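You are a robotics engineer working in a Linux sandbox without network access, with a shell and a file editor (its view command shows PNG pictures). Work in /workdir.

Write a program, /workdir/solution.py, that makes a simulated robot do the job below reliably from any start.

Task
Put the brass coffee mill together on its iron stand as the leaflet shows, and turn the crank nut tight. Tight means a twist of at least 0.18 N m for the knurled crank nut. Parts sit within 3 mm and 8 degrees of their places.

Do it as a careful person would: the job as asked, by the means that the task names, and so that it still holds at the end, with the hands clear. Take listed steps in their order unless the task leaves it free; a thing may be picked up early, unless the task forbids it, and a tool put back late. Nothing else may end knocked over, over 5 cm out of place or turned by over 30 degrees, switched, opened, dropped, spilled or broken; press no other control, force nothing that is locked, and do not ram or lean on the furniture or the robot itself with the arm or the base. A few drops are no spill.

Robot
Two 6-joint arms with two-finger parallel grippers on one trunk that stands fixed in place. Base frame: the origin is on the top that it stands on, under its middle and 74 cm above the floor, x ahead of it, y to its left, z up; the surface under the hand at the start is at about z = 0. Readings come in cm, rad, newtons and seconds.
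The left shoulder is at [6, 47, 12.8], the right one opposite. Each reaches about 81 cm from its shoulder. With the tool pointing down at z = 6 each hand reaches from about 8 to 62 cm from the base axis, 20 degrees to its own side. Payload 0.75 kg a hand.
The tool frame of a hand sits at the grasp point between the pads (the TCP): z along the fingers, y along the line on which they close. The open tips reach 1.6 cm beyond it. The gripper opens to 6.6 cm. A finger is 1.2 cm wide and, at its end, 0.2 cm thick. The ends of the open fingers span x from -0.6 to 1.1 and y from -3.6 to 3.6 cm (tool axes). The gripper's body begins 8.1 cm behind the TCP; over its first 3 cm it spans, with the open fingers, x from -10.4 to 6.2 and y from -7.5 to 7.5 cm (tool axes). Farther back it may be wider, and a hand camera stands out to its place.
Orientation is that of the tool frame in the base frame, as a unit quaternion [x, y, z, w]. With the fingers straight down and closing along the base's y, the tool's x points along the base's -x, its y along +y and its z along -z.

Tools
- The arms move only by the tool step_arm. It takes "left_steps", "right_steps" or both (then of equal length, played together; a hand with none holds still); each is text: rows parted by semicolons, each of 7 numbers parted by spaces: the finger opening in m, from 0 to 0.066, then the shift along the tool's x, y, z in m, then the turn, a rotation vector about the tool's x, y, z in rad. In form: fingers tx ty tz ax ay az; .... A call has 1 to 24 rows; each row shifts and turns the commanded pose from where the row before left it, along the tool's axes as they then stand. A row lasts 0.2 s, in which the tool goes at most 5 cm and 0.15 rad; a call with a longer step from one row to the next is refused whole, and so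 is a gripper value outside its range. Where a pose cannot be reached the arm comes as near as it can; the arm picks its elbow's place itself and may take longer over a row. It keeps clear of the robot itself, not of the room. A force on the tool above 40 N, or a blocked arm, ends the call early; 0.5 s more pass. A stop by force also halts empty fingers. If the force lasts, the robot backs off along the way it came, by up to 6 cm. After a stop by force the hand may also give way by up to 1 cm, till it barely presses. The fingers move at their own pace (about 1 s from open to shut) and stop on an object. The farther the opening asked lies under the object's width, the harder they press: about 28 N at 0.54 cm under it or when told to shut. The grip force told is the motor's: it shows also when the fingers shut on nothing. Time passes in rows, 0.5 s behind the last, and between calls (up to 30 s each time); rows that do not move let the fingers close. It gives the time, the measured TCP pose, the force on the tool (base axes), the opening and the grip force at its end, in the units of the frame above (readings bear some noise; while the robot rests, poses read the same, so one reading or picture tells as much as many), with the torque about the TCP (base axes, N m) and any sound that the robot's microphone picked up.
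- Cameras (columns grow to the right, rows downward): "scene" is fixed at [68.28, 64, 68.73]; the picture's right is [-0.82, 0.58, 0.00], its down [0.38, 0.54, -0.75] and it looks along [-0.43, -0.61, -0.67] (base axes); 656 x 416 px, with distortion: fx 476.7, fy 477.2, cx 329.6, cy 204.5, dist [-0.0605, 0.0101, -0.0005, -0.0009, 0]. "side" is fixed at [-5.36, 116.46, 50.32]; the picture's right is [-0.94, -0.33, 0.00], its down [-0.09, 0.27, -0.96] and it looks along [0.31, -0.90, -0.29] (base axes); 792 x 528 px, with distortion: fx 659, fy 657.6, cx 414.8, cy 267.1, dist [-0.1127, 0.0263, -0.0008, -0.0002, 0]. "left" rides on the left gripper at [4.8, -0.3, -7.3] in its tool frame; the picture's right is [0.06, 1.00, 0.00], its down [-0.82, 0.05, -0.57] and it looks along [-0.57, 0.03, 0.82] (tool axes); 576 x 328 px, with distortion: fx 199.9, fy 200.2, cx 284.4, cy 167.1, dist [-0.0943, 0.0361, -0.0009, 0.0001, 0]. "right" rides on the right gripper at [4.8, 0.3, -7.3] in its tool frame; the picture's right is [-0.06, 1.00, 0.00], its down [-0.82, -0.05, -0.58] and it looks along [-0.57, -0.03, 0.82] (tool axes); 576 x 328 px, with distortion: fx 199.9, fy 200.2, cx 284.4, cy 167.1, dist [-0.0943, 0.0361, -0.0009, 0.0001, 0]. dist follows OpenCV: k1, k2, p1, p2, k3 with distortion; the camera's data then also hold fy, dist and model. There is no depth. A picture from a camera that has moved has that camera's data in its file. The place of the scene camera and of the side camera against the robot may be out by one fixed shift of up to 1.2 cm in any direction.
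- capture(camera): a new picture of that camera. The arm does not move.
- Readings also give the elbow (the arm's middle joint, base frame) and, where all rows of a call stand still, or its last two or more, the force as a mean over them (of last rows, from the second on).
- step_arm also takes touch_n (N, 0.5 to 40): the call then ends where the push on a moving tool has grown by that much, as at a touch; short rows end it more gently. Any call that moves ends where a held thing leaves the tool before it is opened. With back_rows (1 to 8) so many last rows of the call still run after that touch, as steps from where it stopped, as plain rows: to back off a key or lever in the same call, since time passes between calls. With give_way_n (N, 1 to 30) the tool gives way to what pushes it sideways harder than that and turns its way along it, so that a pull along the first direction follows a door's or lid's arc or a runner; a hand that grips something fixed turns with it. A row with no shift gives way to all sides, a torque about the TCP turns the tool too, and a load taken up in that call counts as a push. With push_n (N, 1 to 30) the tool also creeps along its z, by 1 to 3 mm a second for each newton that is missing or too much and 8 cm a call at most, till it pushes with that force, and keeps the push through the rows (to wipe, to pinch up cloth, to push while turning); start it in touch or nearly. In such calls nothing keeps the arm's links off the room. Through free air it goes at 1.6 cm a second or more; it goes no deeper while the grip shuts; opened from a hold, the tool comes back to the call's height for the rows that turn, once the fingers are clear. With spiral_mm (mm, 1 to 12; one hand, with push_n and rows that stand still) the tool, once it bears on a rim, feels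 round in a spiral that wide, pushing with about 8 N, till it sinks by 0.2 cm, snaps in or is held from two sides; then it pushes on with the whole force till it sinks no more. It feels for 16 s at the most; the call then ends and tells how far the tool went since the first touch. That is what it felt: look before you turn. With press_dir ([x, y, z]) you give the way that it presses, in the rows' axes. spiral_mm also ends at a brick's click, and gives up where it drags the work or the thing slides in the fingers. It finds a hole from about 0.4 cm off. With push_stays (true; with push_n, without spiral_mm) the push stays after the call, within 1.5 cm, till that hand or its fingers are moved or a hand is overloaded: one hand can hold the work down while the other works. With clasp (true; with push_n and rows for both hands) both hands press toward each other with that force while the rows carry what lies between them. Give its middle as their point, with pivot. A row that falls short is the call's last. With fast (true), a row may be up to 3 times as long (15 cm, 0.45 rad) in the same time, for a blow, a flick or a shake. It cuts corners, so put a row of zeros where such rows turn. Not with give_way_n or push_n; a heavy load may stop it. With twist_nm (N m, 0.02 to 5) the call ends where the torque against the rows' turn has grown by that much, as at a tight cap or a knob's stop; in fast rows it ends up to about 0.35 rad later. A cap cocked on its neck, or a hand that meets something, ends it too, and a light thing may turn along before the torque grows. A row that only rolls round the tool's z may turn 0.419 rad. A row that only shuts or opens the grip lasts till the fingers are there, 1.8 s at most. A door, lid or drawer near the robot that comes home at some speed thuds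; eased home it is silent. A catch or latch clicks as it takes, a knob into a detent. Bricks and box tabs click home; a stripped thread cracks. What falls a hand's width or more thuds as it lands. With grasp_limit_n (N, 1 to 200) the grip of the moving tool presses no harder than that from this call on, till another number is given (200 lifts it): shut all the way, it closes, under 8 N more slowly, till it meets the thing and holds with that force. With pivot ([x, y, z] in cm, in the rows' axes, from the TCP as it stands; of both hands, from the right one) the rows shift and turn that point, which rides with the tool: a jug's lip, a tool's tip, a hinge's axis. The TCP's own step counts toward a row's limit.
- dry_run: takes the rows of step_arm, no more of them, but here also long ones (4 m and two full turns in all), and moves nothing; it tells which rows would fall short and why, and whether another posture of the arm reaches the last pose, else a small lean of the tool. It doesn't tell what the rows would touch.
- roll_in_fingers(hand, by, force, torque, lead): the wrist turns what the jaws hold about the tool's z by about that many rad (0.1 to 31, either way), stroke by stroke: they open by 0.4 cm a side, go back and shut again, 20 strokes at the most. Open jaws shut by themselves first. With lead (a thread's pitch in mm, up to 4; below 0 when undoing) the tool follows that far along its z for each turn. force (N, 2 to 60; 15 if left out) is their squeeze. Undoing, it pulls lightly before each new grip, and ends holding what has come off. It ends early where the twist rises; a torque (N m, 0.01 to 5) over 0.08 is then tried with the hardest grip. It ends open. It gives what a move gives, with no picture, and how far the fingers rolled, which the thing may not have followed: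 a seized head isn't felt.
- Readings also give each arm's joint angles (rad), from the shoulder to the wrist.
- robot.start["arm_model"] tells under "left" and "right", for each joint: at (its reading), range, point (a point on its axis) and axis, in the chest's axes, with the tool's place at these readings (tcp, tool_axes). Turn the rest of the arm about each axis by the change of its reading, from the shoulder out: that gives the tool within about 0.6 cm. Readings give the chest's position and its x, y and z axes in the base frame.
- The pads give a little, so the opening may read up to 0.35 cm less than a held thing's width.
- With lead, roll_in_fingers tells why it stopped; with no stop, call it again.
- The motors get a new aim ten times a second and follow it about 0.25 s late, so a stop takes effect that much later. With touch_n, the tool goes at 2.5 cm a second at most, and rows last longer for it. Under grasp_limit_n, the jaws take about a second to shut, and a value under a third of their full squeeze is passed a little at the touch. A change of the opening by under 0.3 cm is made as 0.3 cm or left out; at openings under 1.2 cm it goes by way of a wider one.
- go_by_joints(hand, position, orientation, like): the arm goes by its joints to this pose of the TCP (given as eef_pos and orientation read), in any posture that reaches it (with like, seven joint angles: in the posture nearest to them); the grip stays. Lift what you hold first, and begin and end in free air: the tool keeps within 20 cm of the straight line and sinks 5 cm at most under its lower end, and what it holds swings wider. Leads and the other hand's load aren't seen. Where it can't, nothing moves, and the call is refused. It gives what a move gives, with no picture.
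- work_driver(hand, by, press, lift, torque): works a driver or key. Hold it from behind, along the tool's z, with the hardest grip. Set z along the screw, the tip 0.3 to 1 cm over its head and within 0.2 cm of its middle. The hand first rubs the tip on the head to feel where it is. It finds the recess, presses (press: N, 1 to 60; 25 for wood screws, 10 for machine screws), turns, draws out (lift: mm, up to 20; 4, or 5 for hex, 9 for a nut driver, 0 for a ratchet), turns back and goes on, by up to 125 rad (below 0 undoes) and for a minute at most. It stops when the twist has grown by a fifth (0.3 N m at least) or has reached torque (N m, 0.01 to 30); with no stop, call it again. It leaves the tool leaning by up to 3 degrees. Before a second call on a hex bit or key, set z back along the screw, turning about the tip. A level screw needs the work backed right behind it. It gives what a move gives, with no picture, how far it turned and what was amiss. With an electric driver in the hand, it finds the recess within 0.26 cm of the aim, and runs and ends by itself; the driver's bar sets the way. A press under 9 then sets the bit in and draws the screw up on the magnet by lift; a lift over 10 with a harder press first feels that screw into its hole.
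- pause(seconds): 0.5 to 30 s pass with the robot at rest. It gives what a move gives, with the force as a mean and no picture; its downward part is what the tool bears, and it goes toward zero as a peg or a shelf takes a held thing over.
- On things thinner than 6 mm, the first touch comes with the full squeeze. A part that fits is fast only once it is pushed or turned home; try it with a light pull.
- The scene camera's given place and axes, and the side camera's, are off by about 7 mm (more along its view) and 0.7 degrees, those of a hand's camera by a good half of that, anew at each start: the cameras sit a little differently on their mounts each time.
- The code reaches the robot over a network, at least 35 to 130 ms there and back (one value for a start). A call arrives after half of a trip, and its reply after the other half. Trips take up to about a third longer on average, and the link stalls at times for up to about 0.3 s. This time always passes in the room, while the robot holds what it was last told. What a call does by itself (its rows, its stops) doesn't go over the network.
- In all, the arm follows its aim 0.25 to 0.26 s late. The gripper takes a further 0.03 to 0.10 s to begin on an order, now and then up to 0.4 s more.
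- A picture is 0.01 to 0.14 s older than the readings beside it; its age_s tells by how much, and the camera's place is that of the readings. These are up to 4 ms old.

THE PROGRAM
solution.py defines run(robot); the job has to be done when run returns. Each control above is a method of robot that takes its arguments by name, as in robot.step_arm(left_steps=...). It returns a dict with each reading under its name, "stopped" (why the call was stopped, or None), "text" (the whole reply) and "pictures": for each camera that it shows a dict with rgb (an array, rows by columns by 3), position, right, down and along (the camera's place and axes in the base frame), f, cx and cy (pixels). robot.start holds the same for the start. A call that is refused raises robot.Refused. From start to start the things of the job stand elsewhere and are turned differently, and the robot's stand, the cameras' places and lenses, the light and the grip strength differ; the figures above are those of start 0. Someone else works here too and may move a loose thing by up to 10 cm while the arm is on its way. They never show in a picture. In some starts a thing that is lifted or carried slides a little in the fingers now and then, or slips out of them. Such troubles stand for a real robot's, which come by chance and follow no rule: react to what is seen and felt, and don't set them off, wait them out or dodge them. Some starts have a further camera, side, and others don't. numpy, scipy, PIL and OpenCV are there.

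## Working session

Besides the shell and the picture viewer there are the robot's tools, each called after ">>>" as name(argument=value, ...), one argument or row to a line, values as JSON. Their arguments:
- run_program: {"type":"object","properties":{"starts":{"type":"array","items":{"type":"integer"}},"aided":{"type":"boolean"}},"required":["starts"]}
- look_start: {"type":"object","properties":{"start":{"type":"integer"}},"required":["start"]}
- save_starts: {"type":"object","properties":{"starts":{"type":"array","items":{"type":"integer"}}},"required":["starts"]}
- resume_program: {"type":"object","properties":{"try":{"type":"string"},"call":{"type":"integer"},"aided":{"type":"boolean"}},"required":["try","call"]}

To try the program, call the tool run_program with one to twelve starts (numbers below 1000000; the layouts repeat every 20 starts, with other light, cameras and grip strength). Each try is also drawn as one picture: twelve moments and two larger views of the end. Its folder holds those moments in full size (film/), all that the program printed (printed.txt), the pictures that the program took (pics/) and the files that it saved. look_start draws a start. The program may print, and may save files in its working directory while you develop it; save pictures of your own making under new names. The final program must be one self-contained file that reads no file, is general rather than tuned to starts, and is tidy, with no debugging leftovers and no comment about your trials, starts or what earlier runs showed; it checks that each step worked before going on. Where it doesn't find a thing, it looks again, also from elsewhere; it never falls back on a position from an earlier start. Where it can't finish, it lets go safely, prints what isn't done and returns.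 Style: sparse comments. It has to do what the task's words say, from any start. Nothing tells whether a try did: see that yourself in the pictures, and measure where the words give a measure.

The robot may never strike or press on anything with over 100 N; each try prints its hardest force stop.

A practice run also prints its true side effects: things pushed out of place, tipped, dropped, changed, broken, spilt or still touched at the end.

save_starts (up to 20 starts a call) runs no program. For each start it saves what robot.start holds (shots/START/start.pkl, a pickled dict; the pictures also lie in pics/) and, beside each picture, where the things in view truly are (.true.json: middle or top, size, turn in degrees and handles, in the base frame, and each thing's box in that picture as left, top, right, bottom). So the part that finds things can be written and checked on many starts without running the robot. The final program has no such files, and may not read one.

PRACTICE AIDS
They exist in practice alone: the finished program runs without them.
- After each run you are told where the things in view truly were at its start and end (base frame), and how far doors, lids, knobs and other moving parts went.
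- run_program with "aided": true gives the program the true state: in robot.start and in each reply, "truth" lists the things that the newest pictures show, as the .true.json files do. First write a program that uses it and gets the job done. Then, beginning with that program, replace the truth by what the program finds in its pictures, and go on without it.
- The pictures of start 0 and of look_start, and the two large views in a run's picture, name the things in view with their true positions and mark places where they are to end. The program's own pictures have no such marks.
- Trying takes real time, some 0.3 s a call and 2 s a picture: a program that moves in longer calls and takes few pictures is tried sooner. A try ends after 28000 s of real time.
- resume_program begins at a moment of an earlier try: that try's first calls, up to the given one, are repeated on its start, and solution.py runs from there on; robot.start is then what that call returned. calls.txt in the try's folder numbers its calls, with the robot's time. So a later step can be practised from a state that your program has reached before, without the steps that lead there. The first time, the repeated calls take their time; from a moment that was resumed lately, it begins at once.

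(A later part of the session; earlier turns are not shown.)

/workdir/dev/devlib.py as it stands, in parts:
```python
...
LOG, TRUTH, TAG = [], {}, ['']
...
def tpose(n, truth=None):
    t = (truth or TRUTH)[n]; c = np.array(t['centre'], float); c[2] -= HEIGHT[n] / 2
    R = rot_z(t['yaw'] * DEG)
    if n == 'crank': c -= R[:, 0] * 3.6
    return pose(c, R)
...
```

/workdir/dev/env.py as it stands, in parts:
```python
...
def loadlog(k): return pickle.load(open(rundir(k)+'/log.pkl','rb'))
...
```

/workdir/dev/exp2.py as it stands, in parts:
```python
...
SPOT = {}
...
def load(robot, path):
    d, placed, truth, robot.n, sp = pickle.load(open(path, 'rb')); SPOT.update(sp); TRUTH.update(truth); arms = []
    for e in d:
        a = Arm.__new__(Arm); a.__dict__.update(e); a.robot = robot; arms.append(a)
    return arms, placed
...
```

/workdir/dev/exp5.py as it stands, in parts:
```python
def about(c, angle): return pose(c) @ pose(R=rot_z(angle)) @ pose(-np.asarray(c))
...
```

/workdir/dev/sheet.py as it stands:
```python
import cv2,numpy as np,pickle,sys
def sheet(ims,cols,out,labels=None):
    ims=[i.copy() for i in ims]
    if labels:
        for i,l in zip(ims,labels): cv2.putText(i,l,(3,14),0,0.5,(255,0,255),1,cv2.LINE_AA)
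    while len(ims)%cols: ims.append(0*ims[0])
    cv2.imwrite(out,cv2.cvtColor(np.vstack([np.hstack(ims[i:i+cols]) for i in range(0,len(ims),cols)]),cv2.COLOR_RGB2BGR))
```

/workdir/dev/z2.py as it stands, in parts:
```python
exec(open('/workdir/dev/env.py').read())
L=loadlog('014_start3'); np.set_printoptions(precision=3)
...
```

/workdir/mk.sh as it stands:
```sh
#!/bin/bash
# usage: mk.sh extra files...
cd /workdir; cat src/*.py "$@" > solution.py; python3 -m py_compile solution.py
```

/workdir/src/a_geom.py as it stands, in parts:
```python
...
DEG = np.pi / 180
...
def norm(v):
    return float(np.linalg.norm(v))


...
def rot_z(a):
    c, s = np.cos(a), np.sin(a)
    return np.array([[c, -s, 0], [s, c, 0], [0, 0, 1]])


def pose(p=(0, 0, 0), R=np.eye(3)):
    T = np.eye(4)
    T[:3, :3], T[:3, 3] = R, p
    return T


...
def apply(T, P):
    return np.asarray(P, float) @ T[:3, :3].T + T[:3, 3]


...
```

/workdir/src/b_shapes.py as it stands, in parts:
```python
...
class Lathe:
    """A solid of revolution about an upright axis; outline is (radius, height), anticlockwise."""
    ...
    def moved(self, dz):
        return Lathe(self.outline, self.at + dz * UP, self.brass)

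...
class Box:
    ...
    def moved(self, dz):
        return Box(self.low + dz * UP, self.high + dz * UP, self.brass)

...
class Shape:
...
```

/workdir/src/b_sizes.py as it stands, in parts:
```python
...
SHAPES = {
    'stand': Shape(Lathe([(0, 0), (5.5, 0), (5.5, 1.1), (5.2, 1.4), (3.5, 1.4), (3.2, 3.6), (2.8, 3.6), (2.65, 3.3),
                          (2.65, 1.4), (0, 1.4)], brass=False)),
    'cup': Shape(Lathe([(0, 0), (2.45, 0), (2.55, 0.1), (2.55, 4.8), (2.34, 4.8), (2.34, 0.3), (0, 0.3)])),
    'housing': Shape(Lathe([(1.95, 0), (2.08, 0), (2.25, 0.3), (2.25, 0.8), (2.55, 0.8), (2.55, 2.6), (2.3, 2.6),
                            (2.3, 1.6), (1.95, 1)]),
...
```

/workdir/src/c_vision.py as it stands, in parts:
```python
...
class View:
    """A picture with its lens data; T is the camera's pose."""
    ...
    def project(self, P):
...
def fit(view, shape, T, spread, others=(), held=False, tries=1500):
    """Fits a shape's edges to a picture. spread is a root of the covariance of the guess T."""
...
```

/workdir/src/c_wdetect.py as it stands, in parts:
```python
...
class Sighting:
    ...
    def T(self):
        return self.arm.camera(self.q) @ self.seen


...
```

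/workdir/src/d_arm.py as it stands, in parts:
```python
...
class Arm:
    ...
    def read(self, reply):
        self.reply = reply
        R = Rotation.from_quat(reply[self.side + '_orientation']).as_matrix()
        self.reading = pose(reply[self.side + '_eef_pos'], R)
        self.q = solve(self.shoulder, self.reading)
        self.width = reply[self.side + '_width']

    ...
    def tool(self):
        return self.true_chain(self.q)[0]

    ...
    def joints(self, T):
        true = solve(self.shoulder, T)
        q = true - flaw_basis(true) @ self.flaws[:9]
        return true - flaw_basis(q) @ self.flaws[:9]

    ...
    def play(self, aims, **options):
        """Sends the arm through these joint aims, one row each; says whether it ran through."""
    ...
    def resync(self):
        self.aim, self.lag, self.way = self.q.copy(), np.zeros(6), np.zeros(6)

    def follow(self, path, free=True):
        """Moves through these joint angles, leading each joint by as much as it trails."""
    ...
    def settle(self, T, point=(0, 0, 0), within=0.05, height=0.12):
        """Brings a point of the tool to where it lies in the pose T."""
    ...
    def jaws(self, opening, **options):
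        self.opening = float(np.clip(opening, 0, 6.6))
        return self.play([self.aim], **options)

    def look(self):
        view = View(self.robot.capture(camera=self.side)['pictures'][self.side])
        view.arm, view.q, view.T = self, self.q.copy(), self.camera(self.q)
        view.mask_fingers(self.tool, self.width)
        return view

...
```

```bash
cd /workdir && ls -la --time-style=full-iso runs/016_start3 | head -20; head -3 runs/016_start3/calls.txt | cut -c1-200; sed -n '447p;783p' runs/016_start3/calls.txt | cut -c1-200; tail -1 runs/016_start3/calls.txt | cut -c1-200; ls -la --time-style=full-iso runs/012_start*/calls.txt runs/013_start3/calls.txt runs/015_start3/calls.txt; tail -1 runs/012_start3/calls.txt | cut -c1-100;  tail -1 runs/013_start3/calls.txt | cut -c1-100
```

```text
total 18200
drwxr-xr-x  4 agent agent     4096 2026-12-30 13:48:05.617972361 +0000 .
drwxr-xr-x 30 agent agent     4096 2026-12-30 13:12:34.521882475 +0000 ..
-rw-r--r--  1 agent agent    16231 1970-01-01 00:00:00.000000000 +0000 calls.txt
drwxr-xr-x  2 agent agent     4096 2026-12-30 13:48:05.473972355 +0000 film
-rw-r--r--  1 agent agent  1847435 1970-01-01 00:00:00.000000000 +0000 film.png
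-rw-r--r--  1 agent agent 16526987 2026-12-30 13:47:43.405971424 +0000 log.pkl
-rw-r--r--  1 agent agent   128255 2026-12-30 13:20:09.957901685 +0000 ov_002.jpg
drwxr-xr-x  2 agent agent     4096 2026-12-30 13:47:43.386661202 +0000 pics
-rw-r--r--  1 agent agent    16585 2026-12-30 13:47:43.393971424 +0000 printed.txt
-rw-r--r--  1 agent agent    50488 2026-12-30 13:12:34.531645583 +0000 solution.py
-rw-r--r--  1 agent agent     5159 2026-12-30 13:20:10.862857266 +0000 state_post.pkl
-rw-r--r--  1 agent agent     5125 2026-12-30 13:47:36.129077671 +0000 state_tight.pkl
1 2.4 s step_arm
2 5.0 s step_arm
3 5.7 s step_arm
447 431.7 s capture
783 882.4 s capture
788 886.2 s capture
-rw-r--r-- 1 agent agent  429 1970-01-01 00:00:00.000000000 +0000 runs/012_start0/calls.txt
-rw-r--r-- 1 agent agent  429 1970-01-01 00:00:00.000000000 +0000 runs/012_start10/calls.txt
-rw-r--r-- 1 agent agent  429 1970-01-01 00:00:00.000000000 +0000 runs/012_start11/calls.txt
-rw-r--r-- 1 agent agent  430 1970-01-01 00:00:00.000000000 +0000 runs/012_start14/calls.txt
-rw-r--r-- 1 agent agent  429 1970-01-01 00:00:00.000000000 +0000 runs/012_start15/calls.txt
-rw-r--r-- 1 agent agent  429 1970-01-01 00:00:00.000000000 +0000 runs/012_start16/calls.txt
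-rw-r--r-- 1 agent agent  431 1970-01-01 00:00:00.000000000 +0000 runs/012_start19/calls.txt
-rw-r--r-- 1 agent agent  429 1970-01-01 00:00:00.000000000 +0000 runs/012_start2/calls.txt
-rw-r--r-- 1 agent agent  429 1970-01-01 00:00:00.000000000 +0000 runs/012_start3/calls.txt
-rw-r--r-- 1 agent agent  429 1970-01-01 00:00:00.000000000 +0000 runs/012_start4/calls.txt
-rw-r--r-- 1 agent agent  429 1970-01-01 00:00:00.000000000 +0000 runs/012_start6/calls.txt
-rw-r--r-- 1 agent agent  429 1970-01-01 00:00:00.000000000 +0000 runs/012_start8/calls.txt
-rw-r--r-- 1 agent agent 5590 1970-01-01 00:00:00.000000000 +0000 runs/013_start3/calls.txt
-rw-r--r-- 1 agent agent 9409 1970-01-01 00:00:00.000000000 +0000 runs/015_start3/calls.txt
24 24.5 s step_arm
278 283.9 s step_arm
```

```bash
cd /workdir && cat > dev/exp6.py <<'EOF'

def short(a):
    a.look(); print(' TRUE', ' | '.join('%s %s t%s y%s' % (n, TRUTH[n]['centre'], TRUTH[n]['tilt'], TRUTH[n]['yaw']) for n in ('nut', 'crank')), TRUTH['spindle']['yaw'], TRUTH['stand']['yaw'])
def main(robot):
    arms, placed = load(robot, '/workdir/runs/016_start3/state_tight.pkl')
    b, a = arms
    c = np.array([28.7, -2.6, 19.7]) + SPOT['stand'][:3, 3] - tpose('stand')[:3, 3]
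    c = apply(a.tool, (0.35, 0, 1.85)); G0 = about(c, 1.5) @ a.tool; P = b.tool.copy()
    print({k: v for k, v in TRUTH['nut'].items()})
    def regrip(phi, start=0.3):
        a.jaws(3.4); a.resync()
        a.follow([a.joints(about(c, p) @ G0) for p in np.linspace(phi, start, 7)[1:]])
        a.settle(about(c, start) @ G0, height=0.15); a.jaws(0, grasp_limit_n=25)
        return start
    def line(tag): print('  ', tag, 'q5 %.3f' % a.q[5], 'lag %.0f' % (1e3 * (a.aim - a.q)[5]), 'tq', a.reply['right_wrist_torque'], 'dB', b.tool[:3, 3] - P[:3, 3], a.reply['left_contact_force'])
    phi = -1.5
    for stroke in range(3):
        phi = regrip(phi); line('grip')
        while phi > -1.5:
            d = a.joints(about(c, phi - 0.15) @ G0) - a.joints(about(c, phi) @ G0); phi -= 0.15
            a.play([a.aim + d]); b.read(a.reply); line('%.2f' % phi)
            if a.reply['right_wrist_torque'][2] > 0.33: break
        short(a)
        if a.reply['right_wrist_torque'][2] > 0.33: break
    for tw in (0.15, 0.25):
        phi = regrip(phi); line('grip')
        aims = [a.aim + a.joints(about(c, p) @ G0) - a.joints(about(c, phi) @ G0) for p in np.linspace(phi, phi - 1.2, 13)[1:]]
        q0 = a.q[5]; a.play(aims, twist_nm=tw); b.read(a.reply); line('twist %.2f' % tw); phi -= a.q[5] - q0
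        short(a)
    a.resync(); a.jaws(4.4); short(a)
EOF
./mk.sh dev/devlib.py dev/exp2.py dev/exp5.py dev/exp6.py
```

```text
(no output)
```

>>> resume_program(
  try="016_start3",
  call=783,
  aided=true,
)

```text
start 3: the program ran to its end; ended at 986 s after 90 calls; force stops 0; side effects: none; picture: runs/017_start3/film.png
truly, at the start (base frame, cm): iron mill stand middle [29.0, -3.0, 3.0], turned -90.0 degrees; brass grounds cup middle [21.7, 12.3, 3.6], turned -41.0 degrees; brass burr housing middle [24.0, 20.0, 2.5], turned -90.0 degrees; steel burr spindle middle [39.0, -16.0, 8.4], turned -90.0 degrees; steel ring burr middle [18.7, -8.8, 2.4], turned -43.0 degrees; engraved hopper barrel middle [42.4, -3.8, 4.7], turned -88.0 degrees; spoked spindle bearing middle [37.4, 20.6, 2.6], turned -54.0 degrees; domed mill cover middle [24.0, -26.0, 2.1], turned -90.0 degrees; brass mill crank middle [38.6, -24.5, 2.9], turned 0.0 degrees; knurled crank nut middle [34.1, -11.7, 2.1], turned -105.0 degrees; white prep board middle [32.0, -3.0, 1.3], turned -90.0 degrees; coffee mill leaflet middle [58.3, -4.5, 13.3], turned -90.0 degrees; olive soap middle [39.0, -46.0, 1.4], turned -90.0 degrees; oblong dish middle [31.0, -46.0, 1.0], turned -90.0 degrees
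truly, at the end (base frame, cm): iron mill stand middle [29.0, -3.0, 3.0], turned -90.0 degrees; brass grounds cup middle [29.0, -2.9, 5.0], turned -38.0 degrees; brass burr housing middle [28.9, -2.8, 7.9], turned -100.0 degrees; engraved hopper barrel middle [28.9, -2.8, 12.7], turned -98.0 degrees; spoked spindle bearing middle [28.9, -2.8, 17.0], turned -88.0 degrees; domed mill cover middle [28.8, -2.8, 17.4], turned -84.0 degrees; brass mill crank middle [25.4, -2.0, 20.2], turned 167.0 degrees; knurled crank nut middle [28.8, -2.8, 20.5], turned -145.0 degrees; white prep board middle [32.0, -3.0, 1.3], turned -90.0 degrees; coffee mill leaflet middle [58.3, -4.5, 13.3], turned -90.0 degrees
1, 0.08] dB [-0.    0.03 -0.04] [0.2, -0.2, -0.3]
   -1.05 q5 1.013 lag 6 tq [-0.29, 0.05, 0.13] dB [ 0.01  0.03 -0.05] [0.1, -0.4, -0.3]
   -1.20 q5 1.161 lag 8 tq [0.05, -0.08, 0.1] dB [ 0.01  0.04 -0.05] [-0.3, 1.1, 0.5]
   -1.35 q5 1.311 lag 8 tq [0.06, -0.04, 0.1] dB [ 0.01  0.04 -0.04] [-0.6, 0.1, -0.3]
   -1.50 q5 1.461 lag 7 tq [-0.02, -0.04, 0.1] dB [ 0.01  0.04 -0.04] [0.1, 0.4, 0.0]
   -1.65 q5 1.611 lag 7 tq [-0.07, -0.07, 0.11] dB [ 0.01  0.04 -0.04] [0.8, 0.0, 1.1]
 TRUE nut [28.8, -2.4, 20.5] t2 y61.0 | crank [25.2, -1.8, 20.2] t2 y170.0 73.0 -90.0
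   grip q5 -0.325 lag -8 tq [-0.16, 0.03, 0.06] dB [ 0.01  0.04 -0.04] [0.5, 0.6, 0.0]
   0.15 q5 -0.182 lag -3 tq [0.09, -0.09, 0.12] dB [-0.    0.03 -0.04] [-0.1, 0.7, -0.2]
   0.00 q5 -0.035 lag -1 tq [0.14, -0.05, 0.11] dB [-0.    0.03 -0.04] [-0.5, 0.8, 0.1]
   -0.15 q5 0.112 lag 1 tq [-0.02, -0.05, 0.11] dB [-0.    0.03 -0.03] [0.7, -0.3, 0.3]
   -0.30 q5 0.261 lag 1 tq [-0.16, 0.02, 0.06] dB [ 0.01  0.03 -0.04] [-0.6, 0.3, -0.7]
   -0.45 q5 0.410 lag 1 tq [-0.05, 0.03, 0.1] dB [ 0.01  0.04 -0.04] [0.3, 0.4, 0.4]
   -0.60 q5 0.558 lag 3 tq [-0.04, -0.03, 0.13] dB [ 0.02  0.04 -0.03] [-0.2, 0.5, -0.2]
   -0.75 q5 0.709 lag 1 tq [-0.03, -0.01, 0.1] dB [ 0.02  0.04 -0.02] [-0.2, 1.1, 0.8]
   -0.90 q5 0.857 lag 2 tq [-0.05, 0.0, 0.11] dB [ 0.02  0.04 -0.02] [0.3, -0.4, 1.6]
   -1.05 q5 1.004 lag 4 tq [0.04, -0.08, 0.1] dB [ 0.04  0.05 -0.02] [0.2, -0.3, 0.8]
   -1.20 q5 1.156 lag 2 tq [0.01, -0.05, 0.17] dB [ 0.05  0.05 -0.02] [0.2, 0.3, 0.7]
   -1.35 q5 1.303 lag 5 tq [-0.01, -0.09, 0.13] dB [ 0.05  0.06 -0.03] [0.2, 0.6, -0.1]
   -1.50 q5 1.455 lag 3 tq [-0.21, 0.18, 0.15] dB [ 0.06  0.06 -0.03] [0.3, 0.6, 0.4]
   -1.65 q5 1.604 lag 3 tq [-0.18, 0.07, 0.15] dB [ 0.06  0.05 -0.01] [0.4, 0.8, 0.0]
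 TRUE nut [29.0, -2.7, 20.5] t0 y-54.0 | crank [25.5, -2.0, 20.3] t0 y168.0 73.0 -90.0
   grip q5 -0.327 lag -7 tq [-0.12, 0.01, -0.06] dB [ 0.06  0.05 -0.01] [-0.2, 0.1, 0.5]
   twist 0.15 q5 0.849 lag 9 tq [0.17, -0.09, 0.22] dB [ 0.04  0.06 -0.05] [-0.2, 0.3, -0.1]
 TRUE nut [28.6, -2.8, 20.5] t1 y-100.0 | crank [25.2, -1.9, 20.1] t1 y166.0 73.0 -90.0
   grip q5 -0.325 lag -6 tq [0.17, -0.09, 0.02] dB [ 0.04  0.06 -0.05] [0.8, 0.5, 0.1]
   twist 0.25 q5 0.861 lag 1 tq [0.06, 0.05, 0.29] dB [ 0.04  0.1  -0.08] [-0.1, 1.7, 0.0]
 TRUE nut [28.8, -2.8, 20.5] t1 y-146.0 | crank [25.3, -1.9, 20.2] t1 y166.0 73.0 -90.0
 TRUE nut [28.8, -2.8, 20.5] t1 y-145.0 | crank [25.4, -2.0, 20.2] t1 y167.0 73.0 -90.0
```

```bash
cd /workdir; head -32 runs/017_start3/printed.txt | cut -c1-420
```

```text
{'name': 'knurled crank nut', 'centre': [28.9, -2.6, 20.6], 'size': [2.6, 2.6, 1.8], 'yaw': -90.0, 'tilt': 1, 'foot_top_z': [19.7, 21.5]}
   grip q5 -0.324 lag 3 tq [0.07, -0.05, 0.05] dB [0. 0. 0.] [0.6, -0.1, -0.2]
   0.15 q5 -0.185 lag 13 tq [0.0, -0.03, 0.07] dB [-0.01  0.02 -0.03] [-0.5, 0.8, 0.1]
   0.00 q5 -0.031 lag 8 tq [0.02, -0.07, 0.11] dB [-0.01  0.02 -0.03] [0.9, 0.7, 0.1]
   -0.15 q5 0.116 lag 9 tq [0.12, -0.03, 0.1] dB [-0.    0.02 -0.03] [-0.6, 1.3, 0.5]
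   -0.30 q5 0.263 lag 11 tq [-0.05, -0.04, 0.12] dB [-0.    0.02 -0.02] [0.9, -0.1, 1.5]
   -0.45 q5 0.419 lag 5 tq [-0.02, 0.08, 0.12] dB [-0.    0.02 -0.02] [0.0, -0.1, 0.9]
   -0.60 q5 0.566 lag 7 tq [-0.17, 0.13, 0.1] dB [-0.    0.02 -0.02] [0.0, 0.2, -0.4]
   -0.75 q5 0.712 lag 10 tq [0.08, -0.02, 0.13] dB [-0.    0.03 -0.03] [0.4, 1.0, -0.4]
   -0.90 q5 0.857 lag 15 tq [0.03, -0.05, 0.12] dB [-0.    0.03 -0.03] [-0.1, 0.4, -0.4]
   -1.05 q5 1.013 lag 8 tq [0.2, -0.1, 0.09] dB [-0.    0.03 -0.03] [-0.4, 1.0, 0.8]
   -1.20 q5 1.156 lag 15 tq [0.01, -0.02, 0.08] dB [-0.    0.03 -0.03] [0.9, 0.2, 0.7]
   -1.35 q5 1.312 lag 8 tq [0.03, -0.02, 0.09] dB [-0.    0.03 -0.03] [-0.1, -0.3, -0.4]
   -1.50 q5 1.462 lag 8 tq [0.14, -0.1, 0.11] dB [ 0.01  0.03 -0.02] [-0.7, 0.2, 1.2]
   -1.65 q5 1.608 lag 13 tq [-0.01, -0.08, 0.13] dB [ 0.01  0.03 -0.02] [0.3, 0.5, -0.1]
 TRUE nut [29.0, -2.7, 20.6] t1 y171.0 | crank [25.4, -2.0, 20.2] t2 y168.0 73.0 -90.0
   grip q5 -0.325 lag 2 tq [0.09, -0.14, 0.05] dB [ 0.01  0.03 -0.02] [0.3, 0.2, -0.3]
   0.15 q5 -0.183 lag 8 tq [0.0, -0.05, 0.11] dB [-0.    0.03 -0.03] [0.4, 0.1, 0.2]
   0.00 q5 -0.028 lag 3 tq [0.06, -0.03, 0.1] dB [-0.    0.03 -0.03] [0.5, 1.2, 0.1]
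   -0.15 q5 0.115 lag 8 tq [-0.13, 0.01, 0.13] dB [-0.    0.03 -0.04] [-0.2, 1.1, -0.1]
   -0.30 q5 0.262 lag 10 tq [0.06, -0.08, 0.09] dB [-0.    0.03 -0.04] [1.0, 0.3, 0.1]
   -0.45 q5 0.414 lag 8 tq [0.03, -0.03, 0.12] dB [-0.    0.03 -0.04] [-1.0, 0.8, -0.5]
   -0.60 q5 0.562 lag 8 tq [0.04, -0.06, 0.1] dB [-0.    0.03 -0.04] [-0.2, 0.3, -0.4]
   -0.75 q5 0.712 lag 8 tq [-0.27, -0.03, 0.09] dB [-0.    0.03 -0.04] [-0.2, 1.7, 0.2]
   -0.90 q5 0.861 lag 8 tq [0.1, -0.11, 0.08] dB [-0.    0.03 -0.04] [0.2, -0.2, -0.3]
   -1.05 q5 1.013 lag 6 tq [-0.29, 0.05, 0.13] dB [ 0.01  0.03 -0.05] [0.1, -0.4, -0.3]
   -1.20 q5 1.161 lag 8 tq [0.05, -0.08, 0.1] dB [ 0.01  0.04 -0.05] [-0.3, 1.1, 0.5]
   -1.35 q5 1.311 lag 8 tq [0.06, -0.04, 0.1] dB [ 0.01  0.04 -0.04] [-0.6, 0.1, -0.3]
   -1.50 q5 1.461 lag 7 tq [-0.02, -0.04, 0.1] dB [ 0.01  0.04 -0.04] [0.1, 0.4, 0.0]
   -1.65 q5 1.611 lag 7 tq [-0.07, -0.07, 0.11] dB [ 0.01  0.04 -0.04] [0.8, 0.0, 1.1]
 TRUE nut [28.8, -2.4, 20.5] t2 y61.0 | crank [25.2, -1.8, 20.2] t2 y170.0 73.0 -90.0
   grip q5 -0.325 lag -8 tq [-0.16, 0.03, 0.06] dB [ 0.01  0.04 -0.04] [0.5, 0.6, 0.0]
```

```bash
cd /workdir && cat > dev/exp6.py <<'EOF'

def short(a):
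    a.look(); print(' TRUE', ' | '.join('%s t%s y%s' % (TRUTH[n]['centre'], TRUTH[n]['tilt'], TRUTH[n]['yaw']) for n in ('nut', 'crank')))
def main(robot):
    arms, placed = load(robot, '/workdir/runs/016_start3/state_tight.pkl')
    b, a = arms
    c = apply(a.tool, (0.35, 0, 1.85)); G0 = about(c, 1.5) @ a.tool; P = b.tool.copy()
    def regrip(phi, start=0.5):
        a.jaws(3.4); a.resync()
        a.follow([a.joints(about(c, p) @ G0) for p in np.linspace(phi, start, 7)[1:]])
        a.settle(about(c, start) @ G0, height=0.15); a.jaws(0, grasp_limit_n=200)
        return start
    def line(tag): print('  ', tag, 'q5 %.3f' % a.q[5], 'tq', a.reply['right_wrist_torque'][2], 'grip', a.reply['right_grip_force'], a.width, 'dB', b.tool[:3, 3] - P[:3, 3], 't', a.reply['t'])
    phi = -1.5
    for tw in (0.25, 0.25, 0.25, 0.25, 0.25, 0.35, 0.35, 0.5, 0.7, 1.0):
        phi = regrip(phi)
        aims = [a.aim + a.joints(about(c, p) @ G0) - a.joints(about(c, phi) @ G0) for p in np.linspace(phi, phi - 2.7, 20)[1:]]
        q0 = a.q[5]; a.play(aims, twist_nm=tw); b.read(a.reply); line('twist %.2f turned %.0f' % (tw, (a.q[5] - q0) / DEG)); phi -= a.q[5] - q0
        short(a)
    a.resync(); a.jaws(4.4); short(a)
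EOF
./mk.sh dev/devlib.py dev/exp2.py dev/exp5.py dev/exp6.py
```

```text
(no output)
```

>>> resume_program(
  try="016_start3",
  call=783,
  aided=true,
)

```text
start 3: the program ran to its end; ended at 1016 s after 108 calls; force stops 0; side effects: none; picture: runs/018_start3/film.png
truly, at the start (base frame, cm): iron mill stand middle [29.0, -3.0, 3.0], turned -90.0 degrees; brass grounds cup middle [21.7, 12.3, 3.6], turned -41.0 degrees; brass burr housing middle [24.0, 20.0, 2.5], turned -90.0 degrees; steel burr spindle middle [39.0, -16.0, 8.4], turned -90.0 degrees; steel ring burr middle [18.7, -8.8, 2.4], turned -43.0 degrees; engraved hopper barrel middle [42.4, -3.8, 4.7], turned -88.0 degrees; spoked spindle bearing middle [37.4, 20.6, 2.6], turned -54.0 degrees; domed mill cover middle [24.0, -26.0, 2.1], turned -90.0 degrees; brass mill crank middle [38.6, -24.5, 2.9], turned 0.0 degrees; knurled crank nut middle [34.1, -11.7, 2.1], turned -105.0 degrees; white prep board middle [32.0, -3.0, 1.3], turned -90.0 degrees; coffee mill leaflet middle [58.3, -4.5, 13.3], turned -90.0 degrees; olive soap middle [39.0, -46.0, 1.4], turned -90.0 degrees; oblong dish middle [31.0, -46.0, 1.0], turned -90.0 degrees
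truly, at the end (base frame, cm): iron mill stand middle [29.0, -3.0, 3.0], turned -90.0 degrees; brass grounds cup middle [29.1, -3.0, 5.0], turned -41.0 degrees; brass burr housing middle [29.0, -3.1, 7.9], turned -104.0 degrees; engraved hopper barrel middle [29.0, -3.1, 12.7], turned -109.0 degrees; spoked spindle bearing middle [29.0, -3.1, 17.0], turned -98.0 degrees; domed mill cover middle [29.0, -3.1, 17.4], turned -95.0 degrees; brass mill crank middle [26.0, -5.2, 20.2], turned -145.0 degrees; knurled crank nut middle [28.9, -3.2, 20.5], turned -106.0 degrees; white prep board middle [32.0, -3.0, 1.3], turned -90.0 degrees; coffee mill leaflet middle [58.3, -4.5, 13.3], turned -90.0 degrees
, 20.2] t1 y169.0
   STOPPED step_arm stopped in row 9 (right hand): the torque grew by the amount asked; the commanded pose is now the measured one
   twist 0.25 turned 65 q5 0.603 tq -0.08 grip 32.7 2.32 dB [ 0.02  0.02 -0.  ] t 910.9
 TRUE [28.7, -2.9, 20.5] t1 y50.0 | [25.3, -2.1, 20.2] t1 y167.0
   twist 0.25 turned 153 q5 2.164 tq 0.19 grip 33.1 2.32 dB [ 0.14  0.11 -0.07] t 927.9
 TRUE [29.0, -2.7, 20.5] t1 y-86.0 | [25.5, -1.9, 20.2] t1 y168.0
   STOPPED step_arm stopped in row 12 (right hand): the torque grew by the amount asked; the commanded pose is now the measured one
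   twist 0.25 turned 86 q5 0.981 tq -0.08 grip 32.6 2.32 dB [ 0.17  0.09 -0.04] t 944.7
 TRUE [28.8, -2.7, 20.5] t1 y-151.0 | [25.4, -1.9, 20.2] t1 y167.0
   STOPPED step_arm stopped in row 2 (right hand): the torque grew by the amount asked; the commanded pose is now the measured one
   twist 0.25 turned 3 q5 -0.485 tq -0.08 grip 32.5 2.32 dB [ 0.34  0.29 -0.04] t 956.1
 TRUE [28.9, -3.0, 20.5] t1 y-156.0 | [25.5, -2.0, 20.2] t1 y163.0
   STOPPED step_arm stopped in row 3 (right hand): the torque grew by the amount asked; the commanded pose is now the measured one
   twist 0.35 turned 7 q5 -0.397 tq -0.09 grip 33.6 2.32 dB [ 0.83  0.7  -0.1 ] t 966.6
 TRUE [29.0, -3.1, 20.5] t1 y-162.0 | [25.7, -1.9, 20.2] t1 y159.0
   STOPPED step_arm stopped in row 5 (right hand): the held thing left the tool; the commanded pose is now the measured one
   twist 0.35 turned 38 q5 0.130 tq -0.08 grip 24.4 0.0 dB [ 0.75  0.55 -0.07] t 974.0
 TRUE [27.6, -4.1, 20.5] t7 y-148.0 | [24.1, -3.6, 20.0] t7 y172.0
   STOPPED step_arm stopped in row 5 (right hand): the held thing left the tool; the commanded pose is now the measured one
   twist 0.50 turned 34 q5 0.066 tq -0.03 grip 26.1 0.0 dB [ 1.02  0.69 -0.02] t 986.5
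 TRUE [28.4, -4.3, 20.5] t6 y-84.0 | [26.4, -7.2, 19.9] t6 y-123.0
   STOPPED step_arm stopped in row 15 (right hand): the held thing left the tool; the commanded pose is now the measured one
   twist 0.70 turned 119 q5 1.555 tq -0.07 grip 25.9 0.0 dB [ 1.    0.75 -0.08] t 1000.1
 TRUE [27.8, -2.3, 20.5] t6 y-151.0 | [24.3, -1.6, 19.9] t6 y169.0
   STOPPED step_arm stopped in row 7 (right hand): the held thing left the tool; the commanded pose is now the measured one
   twist 1.00 turned 48 q5 0.309 tq -0.06 grip 26.2 0.0 dB [ 1.09  0.76 -0.07] t 1014.8
 TRUE [27.9, -4.0, 20.5] t6 y-104.0 | [25.1, -6.1, 19.9] t6 y-143.0
 TRUE [28.9, -3.2, 20.5] t1 y-106.0 | [26.0, -5.2, 20.2] t1 y-145.0
```

```bash
cd /workdir; cat runs/018_start3/printed.txt | cut -c1-300 | head -14
```

```text
   twist 0.25 turned 154 q5 2.164 tq 0.08 grip 32.9 2.51 dB [0.02 0.02 0.  ] t 896.7
 TRUE [28.8, -2.6, 20.5] t1 y116.0 | [25.3, -1.9, 20.2] t1 y169.0
   STOPPED step_arm stopped in row 9 (right hand): the torque grew by the amount asked; the commanded pose is now the measured one
   twist 0.25 turned 65 q5 0.603 tq -0.08 grip 32.7 2.32 dB [ 0.02  0.02 -0.  ] t 910.9
 TRUE [28.7, -2.9, 20.5] t1 y50.0 | [25.3, -2.1, 20.2] t1 y167.0
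   twist 0.25 turned 153 q5 2.164 tq 0.19 grip 33.1 2.32 dB [ 0.14  0.11 -0.07] t 927.9
 TRUE [29.0, -2.7, 20.5] t1 y-86.0 | [25.5, -1.9, 20.2] t1 y168.0
   STOPPED step_arm stopped in row 12 (right hand): the torque grew by the amount asked; the commanded pose is now the measured one
   twist 0.25 turned 86 q5 0.981 tq -0.08 grip 32.6 2.32 dB [ 0.17  0.09 -0.04] t 944.7
 TRUE [28.8, -2.7, 20.5] t1 y-151.0 | [25.4, -1.9, 20.2] t1 y167.0
   STOPPED step_arm stopped in row 2 (right hand): the torque grew by the amount asked; the commanded pose is now the measured one
   twist 0.25 turned 3 q5 -0.485 tq -0.08 grip 32.5 2.32 dB [ 0.34  0.29 -0.04] t 956.1
 TRUE [28.9, -3.0, 20.5] t1 y-156.0 | [25.5, -2.0, 20.2] t1 y163.0
   STOPPED step_arm stopped in row 3 (right hand): the torque grew by the amount asked; the commanded pose is now the measured one
```

```bash
cd /workdir && cat dev/env.py && python3 - <<'EOF'
import pickle, numpy as np
L = pickle.load(open('dev/layouts.pkl','rb'))
print(type(L), len(L)); k = list(L)[0] if isinstance(L, dict) else 0
print(L[k] if not isinstance(L[k], dict) else {a: L[k][a] for a in list(L[k])[:3]}); print(list(L[k]))
EOF
ls shots | head -30; ls shots/0
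```

```text
import sys, glob, pickle, os
os.environ['OMP_NUM_THREADS']='1'
for f in sorted(glob.glob('/workdir/src/*.py'))+['/workdir/dev/devlib.py']: exec(compile(open(f).read(), f, 'exec'))
sys.path.insert(0,'/workdir/dev')
from sheet import sheet
def rundir(k): return glob.glob('/workdir/runs/%s*'%k)[0]
def loadlog(k): return pickle.load(open(rundir(k)+'/log.pkl','rb'))
class Fake:
    def __init__(s, start): s.start = start
def surveyset(k):
    d = rundir(k); start = pickle.load(open(d + '/start.pkl', 'rb')); L = loadlog(k)
    arms = [Arm(Fake(start), s) for s in ('left', 'right')]; views = []
    for a in arms:
        a.find_mount([View(e['pic']) for e in L if e['cam'] == a.side])
    for e in L:
        a = arms[e['cam'] == 'right']; a.read(e['read'])
        v = View(e['pic']); v.arm, v.q, v.T = a, a.q.copy(), a.camera(a.q); v.mask_fingers(a.tool, a.width); views.append(v)
    return arms, views, L[-1]['truth']
<class 'dict'> 20
{'stand': {'name': 'iron mill stand', 'centre': [33.1, -0.6, 3.0], 'size': [11.0, 11.0, 3.6], 'yaw': -84.0, 'tilt': 0, 'foot_top_z': [1.2, 4.8], 'box': [106, 43, 187, 121]}, 'cup': {'name': 'brass grounds cup', 'centre': [35.4, 33.6, 3.1], 'size': [5.1, 5.1, 4.8], 'yaw': -32.0, 'tilt': 23, 'foot_top_z': [-0.4, 6.7], 'box': [342, 85, 387, 126]}, 'housing': {'name': 'brass burr housing', 'centre': [29.0, 25.0, 2.5], 'size': [5.1, 5.1, 2.6], 'yaw': -90.0, 'tilt': 0, 'foot_top_z': [1.2, 3.8], 'box': [298, 39, 336, 80]}}
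['stand', 'cup', 'housing', 'spindle', 'ring', 'barrel', 'bearing', 'cover', 'crank', 'nut', 'white prep board', 'coffee mill leaflet', 'oblong dish', 'olive soap']
0
1
10
11
12
13
14
15
16
17
18
19
2
3
4
5
6
7
8
9
pics
start.pkl
```

View /workdir/start0/pics/000_side.png

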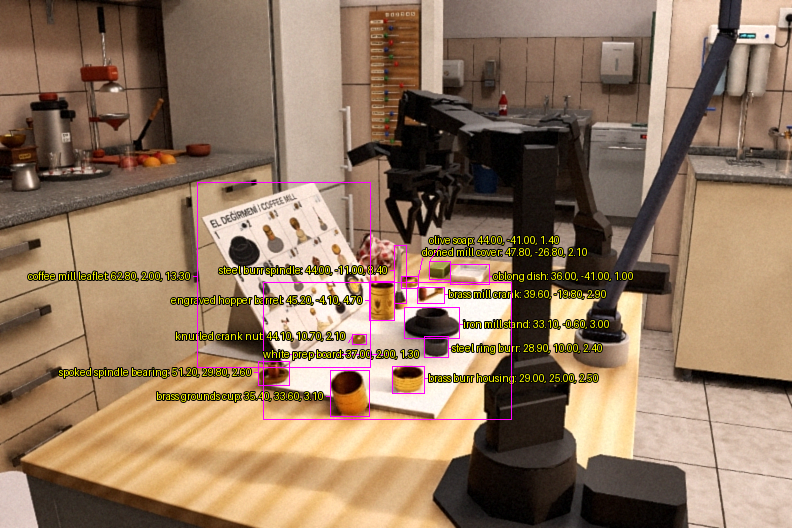

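```bash
cd /workdir && python3 - <<'EOF'
import pickle, numpy as np
L = pickle.load(open('dev/layouts.pkl','rb'))
for k in sorted(L):
    st = pickle.load(open('shots/%d/start.pkl' % k, 'rb')); l = L[k]
    sh = [np.array(st['arm_model'][s]['point'][1]) + st['chest position'] for s in ('left', 'right')]
    s = np.array(l['stand']['centre']); b = l['white prep board']; lf = l.get('coffee mill leaflet', {})
    tl = ['%s%d' % (n[:3], l[n]['tilt']) for n in l if n in ('cup','housing','ring','barrel','bearing','cover','crank','nut','spindle','stand') and l[n]['tilt'] > 2]
    tb = [n[:3] for n in ('cup','housing','ring','barrel','bearing','cover','crank','nut') if n in l and l[n]['tilt'] <= 2 and l[n]['foot_top_z'][0] < 0.5]
    print(k, 'sh', sh[0].round(0), 'd %.1f %.1f' % tuple(np.linalg.norm(s[:2] - x[:2]) for x in sh), 'board', b['centre'][:2], b['yaw'], 'leaf', np.round(np.array(lf.get('centre', [0,0,0])) - b['centre'], 1)[:2], lf.get('yaw'), 'sp', l['spindle']['yaw'], tl, tb, 'minr %.1f' % min(np.hypot(*l[n]['centre'][:2]) for n in l))
print(L[0]['white prep board'], L[0]['coffee mill leaflet'], L[0]['oblong dish'])
EOF
```

```text
0 sh [ 6. 47. 13.] d 54.8 53.7 board [37.0, 2.0] -90.0 leaf [25.8  0. ] -90.0 sp -90.0 ['cup23'] [] minr 30.6
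1 sh [ 6. 47. 13.] d 53.0 56.4 board [37.0, 2.0] -90.0 leaf [25.8  0. ] -90.0 sp -90.0 ['rin20'] [] minr 21.1
2 sh [ 6. 47. 13.] d 61.7 48.0 board [37.0, -8.0] -90.0 leaf [25.8  0. ] -90.0 sp -90.0 ['rin30', 'bea26'] [] minr 21.1
3 sh [ 6. 47. 13.] d 55.0 49.6 board [32.0, -3.0] -90.0 leaf [26.3 -1.5] -90.0 sp -90.0 [] [] minr 20.7
4 sh [ 6. 47. 13.] d 48.2 50.5 board [27.0, 2.0] -90.0 leaf [25.8  0. ] -90.0 sp -90.0 ['bea8'] [] minr 21.1
5 sh [ 6. 47. 13.] d 55.1 49.6 board [32.0, -3.0] -90.0 leaf [25.8  0. ] -90.0 sp -90.0 ['hou5'] [] minr 17.8
6 sh [ 6. 47. 13.] d 50.5 49.2 board [27.0, -3.0] -90.0 leaf [25.8  0. ] -90.0 sp -90.0 ['rin19', 'bea24'] [] minr 11.3
7 sh [ 6. 47. 13.] d 61.7 48.0 board [37.0, -8.0] -90.0 leaf [26.3 -0.4] -90.0 sp -90.0 [] [] minr 27.6
8 sh [ 6. 47. 13.] d 61.7 48.0 board [37.0, -8.0] -90.0 leaf [25.8  0. ] -90.0 sp -90.0 ['bea32'] [] minr 26.3
9 sh [ 6. 47. 13.] d 57.3 52.2 board [37.0, -3.0] -90.0 leaf [26.2 -0.9] -90.0 sp -90.0 [] ['bea'] minr 23.2
10 sh [ 6. 47. 13.] d 57.9 43.0 board [27.0, -8.0] -90.0 leaf [26.1 -1.4] -89.0 sp -90.0 ['rin32'] [] minr 14.7Traceback (most recent call last):
  File "<stdin>", line 6, in <module>
KeyError: 'white prep board'
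```

```bash
cd /workdir && python3 - <<'EOF'
import pickle, numpy as np
L = pickle.load(open('dev/layouts.pkl','rb'))
for k in sorted(L)[11:]:
    st = pickle.load(open('shots/%d/start.pkl' % k, 'rb')); l = L[k]
    sh = [np.array(st['arm_model'][s]['point'][1]) + st['chest position'] for s in ('left', 'right')]
    s = np.array(l['stand']['centre']); b = l.get('white prep board', dict(centre=[0,0,0], yaw=0)); lf = l.get('coffee mill leaflet', {})
    tl = ['%s%d' % (n[:3], l[n]['tilt']) for n in l if n in ('cup','housing','ring','barrel','bearing','cover','crank','nut','spindle','stand') and l[n]['tilt'] > 2]
    tb = [n[:3] for n in ('cup','housing','ring','barrel','bearing','cover','crank','nut') if n in l and l[n]['tilt'] <= 2 and l[n]['foot_top_z'][0] < 0.5]
    print(k, 'd %.1f %.1f' % tuple(np.linalg.norm(s[:2] - x[:2]) for x in sh), 'board', b['centre'][:2], b['yaw'], 'leaf', lf.get('centre', [0,0])[:2], tl, tb, 'minr %.1f' % min(np.hypot(*l[n]['centre'][:2]) for n in l), len(l))
print(L[0]['white prep board'], L[0]['coffee mill leaflet'], L[0]['oblong dish'])
for k in L: print(k, sorted(set(['stand','cup','housing','ring','barrel','bearing','cover','crank','nut','spindle']) - set(L[k])), sorted(set(L[k]) - set(L[0])), end=' | ')
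EOF
python3 - <<'EOF'
import pickle, numpy as np, cv2
st = pickle.load(open('/workdir/shots/11/start.pkl','rb'))
ims = []
for k in (11, 17):
    st = pickle.load(open('/workdir/shots/%d/start.pkl' % k,'rb')); ims.append(st['pictures']['scene']['rgb'])
cv2.imwrite('/workdir/pics/s.png', np.hstack(ims)[..., ::-1])
EOF
```

```text
11 d 46.1 50.6 board [0, 0] 0 leaf [47.8, 2.0] ['rin22', 'bea30', 'cov24'] [] minr 11.6 14
12 d 53.2 47.5 board [27.0, -3.0] -90.0 leaf [52.8, -3.0] [] [] minr 16.4 15
13 d 61.7 48.0 board [37.0, -8.0] -90.0 leaf [62.8, -8.0] ['rin23'] [] minr 23.7 14
14 d 57.4 40.3 board [22.0, -3.0] -90.0 leaf [47.8, -3.0] [] ['rin', 'bea'] minr 10.0 15
15 d 59.6 50.5 board [37.0, 2.0] -90.0 leaf [63.3, 6.4] ['rin19'] [] minr 20.4 14
16 d 55.4 43.6 board [27.0, -8.0] -90.0 leaf [52.8, -8.0] ['cov22'] [] minr 16.7 15
17 d 50.5 54.1 board [32.0, 2.0] -90.0 leaf [58.1, -0.1] [] [] minr 18.1 14
18 d 55.0 49.7 board [32.0, -3.0] -90.0 leaf [57.8, -3.0] ['cup27'] [] minr 17.6 12
19 d 47.5 56.6 board [32.0, 7.0] -90.0 leaf [58.4, 7.7] ['cup22', 'hou18', 'rin26', 'bea8', 'cov20'] [] minr 16.4 14
{'name': 'white prep board', 'centre': [37.0, 2.0, 1.3], 'size': [60.0, 30.0, 2.6], 'yaw': -90.0, 'tilt': 0, 'foot_top_z': [0.0, 2.6], 'box': [-51, -24, 374, 176]} {'name': 'coffee mill leaflet', 'centre': [62.8, 2.0, 13.3], 'size': [42.0, 19.3, 26.5], 'yaw': -90.0, 'tilt': 0, 'foot_top_z': [0.0, 26.5], 'box': [82, 178, 298, 335]} {'name': 'oblong dish', 'centre': [36.0, -41.0, 1.0], 'size': [11.0, 8.0, 2.0], 'yaw': -90.0, 'tilt': 0, 'foot_top_z': [0.0, 2.0]}
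0 [] [] | 1 [] [] | 2 [] [] | 3 [] [] | 4 [] [] | 5 [] [] | 6 [] [] | 7 [] [] | 8 [] ['checked napkin'] | 9 [] [] | 10 [] [] | 11 [] ['checked napkin'] | 12 [] ['checked napkin'] | 13 [] [] | 14 [] ['checked napkin'] | 15 [] [] | 16 [] ['checked napkin'] | 17 [] [] | 18 [] [] | 19 [] [] | 
```

View /workdir/pics/s.png

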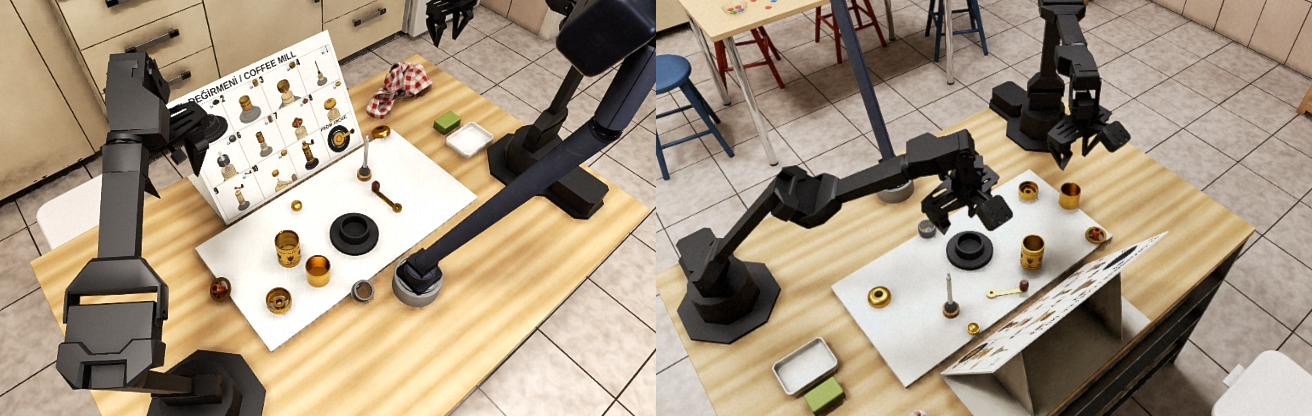

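```bash
cd /workdir && cat dev/sheet.py && cat > dev/sq1.py <<'EOF'
exec(open('/workdir/dev/env.py').read())
L = loadlog('015')
ims = []
for i, e in enumerate(L):
    if e['tag'] in ('released bearing', 'after bearing', 'hover cover', 'released cover', 'after cover', 'hover crank') and 'T' in e:
        v = View(e['pic']); v.T = e['T']; t = e['truth']['spindle']
        base = [f for f in L if f['tag'] == 'hover cover' and f['cam'] == e['cam']] or [f for f in L if f['tag'].startswith('hover') and f['cam'] == e['cam']]
        s = base[-1]['fits'][1][:3, 3]; p = s + [0, 0, 18.1]
        u, w = v.project(p[None])[0].astype(int); d = norm(p - v.T[:3, 3])
        eye = v.T[:3, 3] - p
        print(i, e['tag'], e['cam'], 'dist %.1f az %.0f el %.0f' % (d, np.arctan2(eye[1], eye[0]) / DEG, np.arcsin(eye[2] / d) / DEG), 'yaw', t['yaw'])
        if 45 < u < 530 and 45 < w < 283:
            im = cv2.resize(v.img[w - 45:w + 45, u - 45:u + 45].astype(np.uint8)[::-1, ::-1], None, fx=3.5, fy=3.5, interpolation=cv2.INTER_CUBIC)
            cv2.putText(im, str(i), (5, 20), 0, 0.7, (0, 255, 0), 2); ims.append(im)
ims = ims[:8] + [np.zeros_like(ims[0])] * max(0, 8 - len(ims))
cv2.imwrite('/workdir/pics/s.png', np.vstack([np.hstack(ims[:4]), np.hstack(ims[4:8])])[..., ::-1])
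EOF
python3 dev/sq1.py
```

```text
import cv2,numpy as np,pickle,sys
def sheet(ims,cols,out,labels=None):
    ims=[i.copy() for i in ims]
    if labels:
        for i,l in zip(ims,labels): cv2.putText(i,l,(3,14),0,0.5,(255,0,255),1,cv2.LINE_AA)
    while len(ims)%cols: ims.append(0*ims[0])
    cv2.imwrite(out,cv2.cvtColor(np.vstack([np.hstack(ims[i:i+cols]) for i in range(0,len(ims),cols)]),cv2.COLOR_RGB2BGR))
25 released bearing left dist 8.5 az 121 el 31 yaw -71.0
26 after bearing left dist 14.8 az 123 el 59 yaw -70.0
31 hover cover right dist 11.4 az -125 el 56 yaw -70.0
32 hover cover right dist 11.2 az -123 el 54 yaw -70.0
33 hover cover right dist 9.8 az -122 el 48 yaw -70.0
34 hover cover right dist 8.2 az -123 el 37 yaw -70.0
35 released cover right dist 8.2 az -123 el 37 yaw -70.0
36 after cover right dist 14.1 az -122 el 64 yaw -70.0
41 hover crank right dist 11.4 az -160 el 52 yaw -70.0
42 hover crank right dist 11.4 az -159 el 52 yaw -70.0
43 hover crank right dist 9.7 az -158 el 43 yaw -70.0
```

View /workdir/pics/s.png

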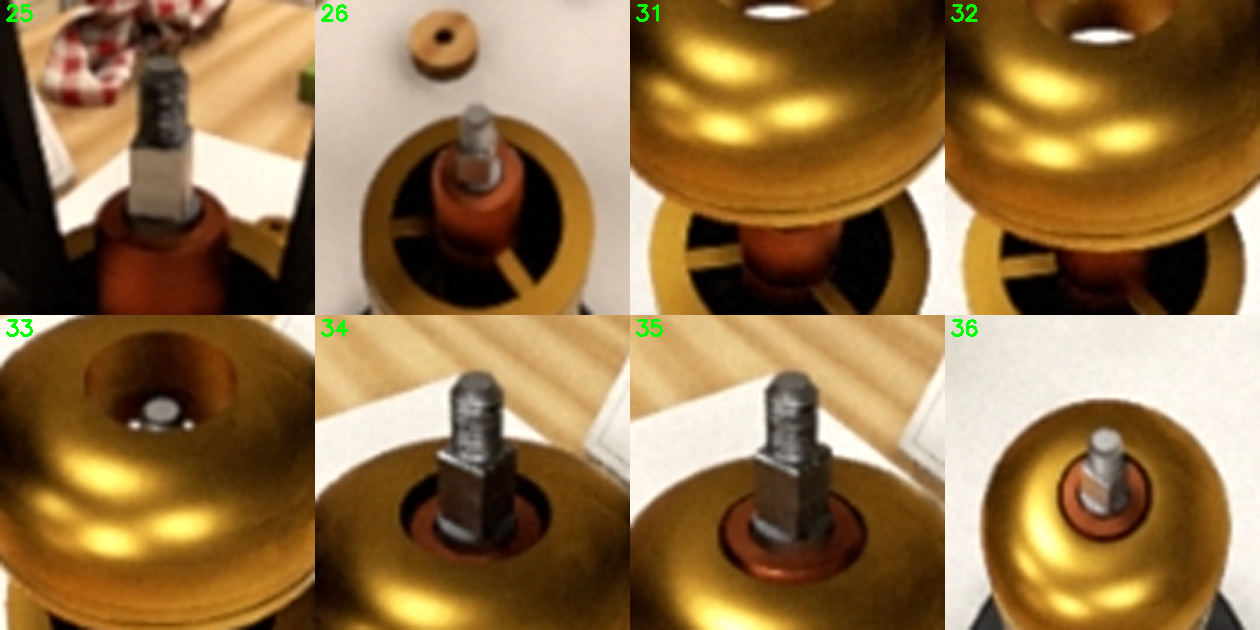

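```bash
cd /workdir && cat > dev/sq2.py <<'EOF'
exec(open('/workdir/dev/env.py').read())
L = loadlog('015')
THREAD = Lathe([(0, 0.85), (0.29, 0.85), (0.29, 1.55), (0.2, 1.7), (0, 1.7)], brass=False)
HUB = Lathe([(0.53, -1.8), (0.9, -1.8), (0.9, -0.55), (0.78, -0.4), (0.53, -0.4)])
COVER = SHAPES['cover'].solids[0].moved(-2.2)
for half in (0.33, 0.35):
  SQ = Shape(Box((-half, -half, 0), (half, half, 0.85), brass=False))
  for i in (25, 26, 34, 35, 36):
    e = L[i]; v = View(e['pic']); v.T = e['T']
    s = [f for f in L[:i] if f['tag'].startswith('hover') and f['cam'] == e['cam']][-1]['fits'][1]
    T = pose(apply(s, (0, 0, 17.6)))
    top = Shape(THREAD, HUB) if i < 30 else Shape(THREAD, HUB, COVER)
    f = max((fit(v, top, T, [.15, .15, .15, .01, .01, 1e-3], held=True, others=[(Shape(Lathe([(0, -.4), (.5, -.4), (.5, .85), (0, .85)])), T)]) for _ in range(3)), key=lambda f: f.score)
    sc = [fit(v, SQ, f.T @ pose(R=rot_z(y * DEG)), [.03, .03, .05, .003, .003, .02], held=True, others=[(Shape(THREAD), f.T)]).score for y in range(0, 90, 6)]
    print(half, i, '%.2f' % f.score, 'true', e['truth']['spindle']['yaw'] % 90, 'best', 6 * np.argmax(sc), (100 * np.array(sc)).astype(int))
EOF
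python3 dev/sq2.py
```

```text
0.33 25 0.48 true 19.0 best 24 [25 36 49 53 57 48 46 38 34 25 19 22 23 23 23]
0.33 26 0.48 true 20.0 best 24 [28 36 53 57 62 55 51 45 35 26 24 24 18 19 23]
0.33 34 0.62 true 20.0 best 66 [18 18 23 24 24 13 19 27 33 24 28 38 33 23 18]
0.33 35 0.78 true 20.0 best 18 [31 39 47 50 43 37 28 25 30 25 23 33 31 27 28]
0.33 36 0.76 true 20.0 best 12 [37 42 53 52 51 43 37 33 40 38 27 13 23 25 35]
0.35 25 0.48 true 19.0 best 24 [25 29 36 52 58 57 50 33 21 21 20 22 22 19 23]
0.35 26 0.48 true 20.0 best 24 [34 33 43 51 57 51 53 42 33 25 20 18 16 20 25]
0.35 34 0.62 true 20.0 best 66 [16 20 18 25 22 22 21 19 29 31 26 32 21 21 19]
0.35 35 0.78 true 20.0 best 18 [29 38 43 48 45 44 38 32 23 24 30 28 28 31 30]
0.35 36 0.76 true 20.0 best 18 [37 37 45 48 47 39 37 34 34 39 31 20 23 27 31]
```

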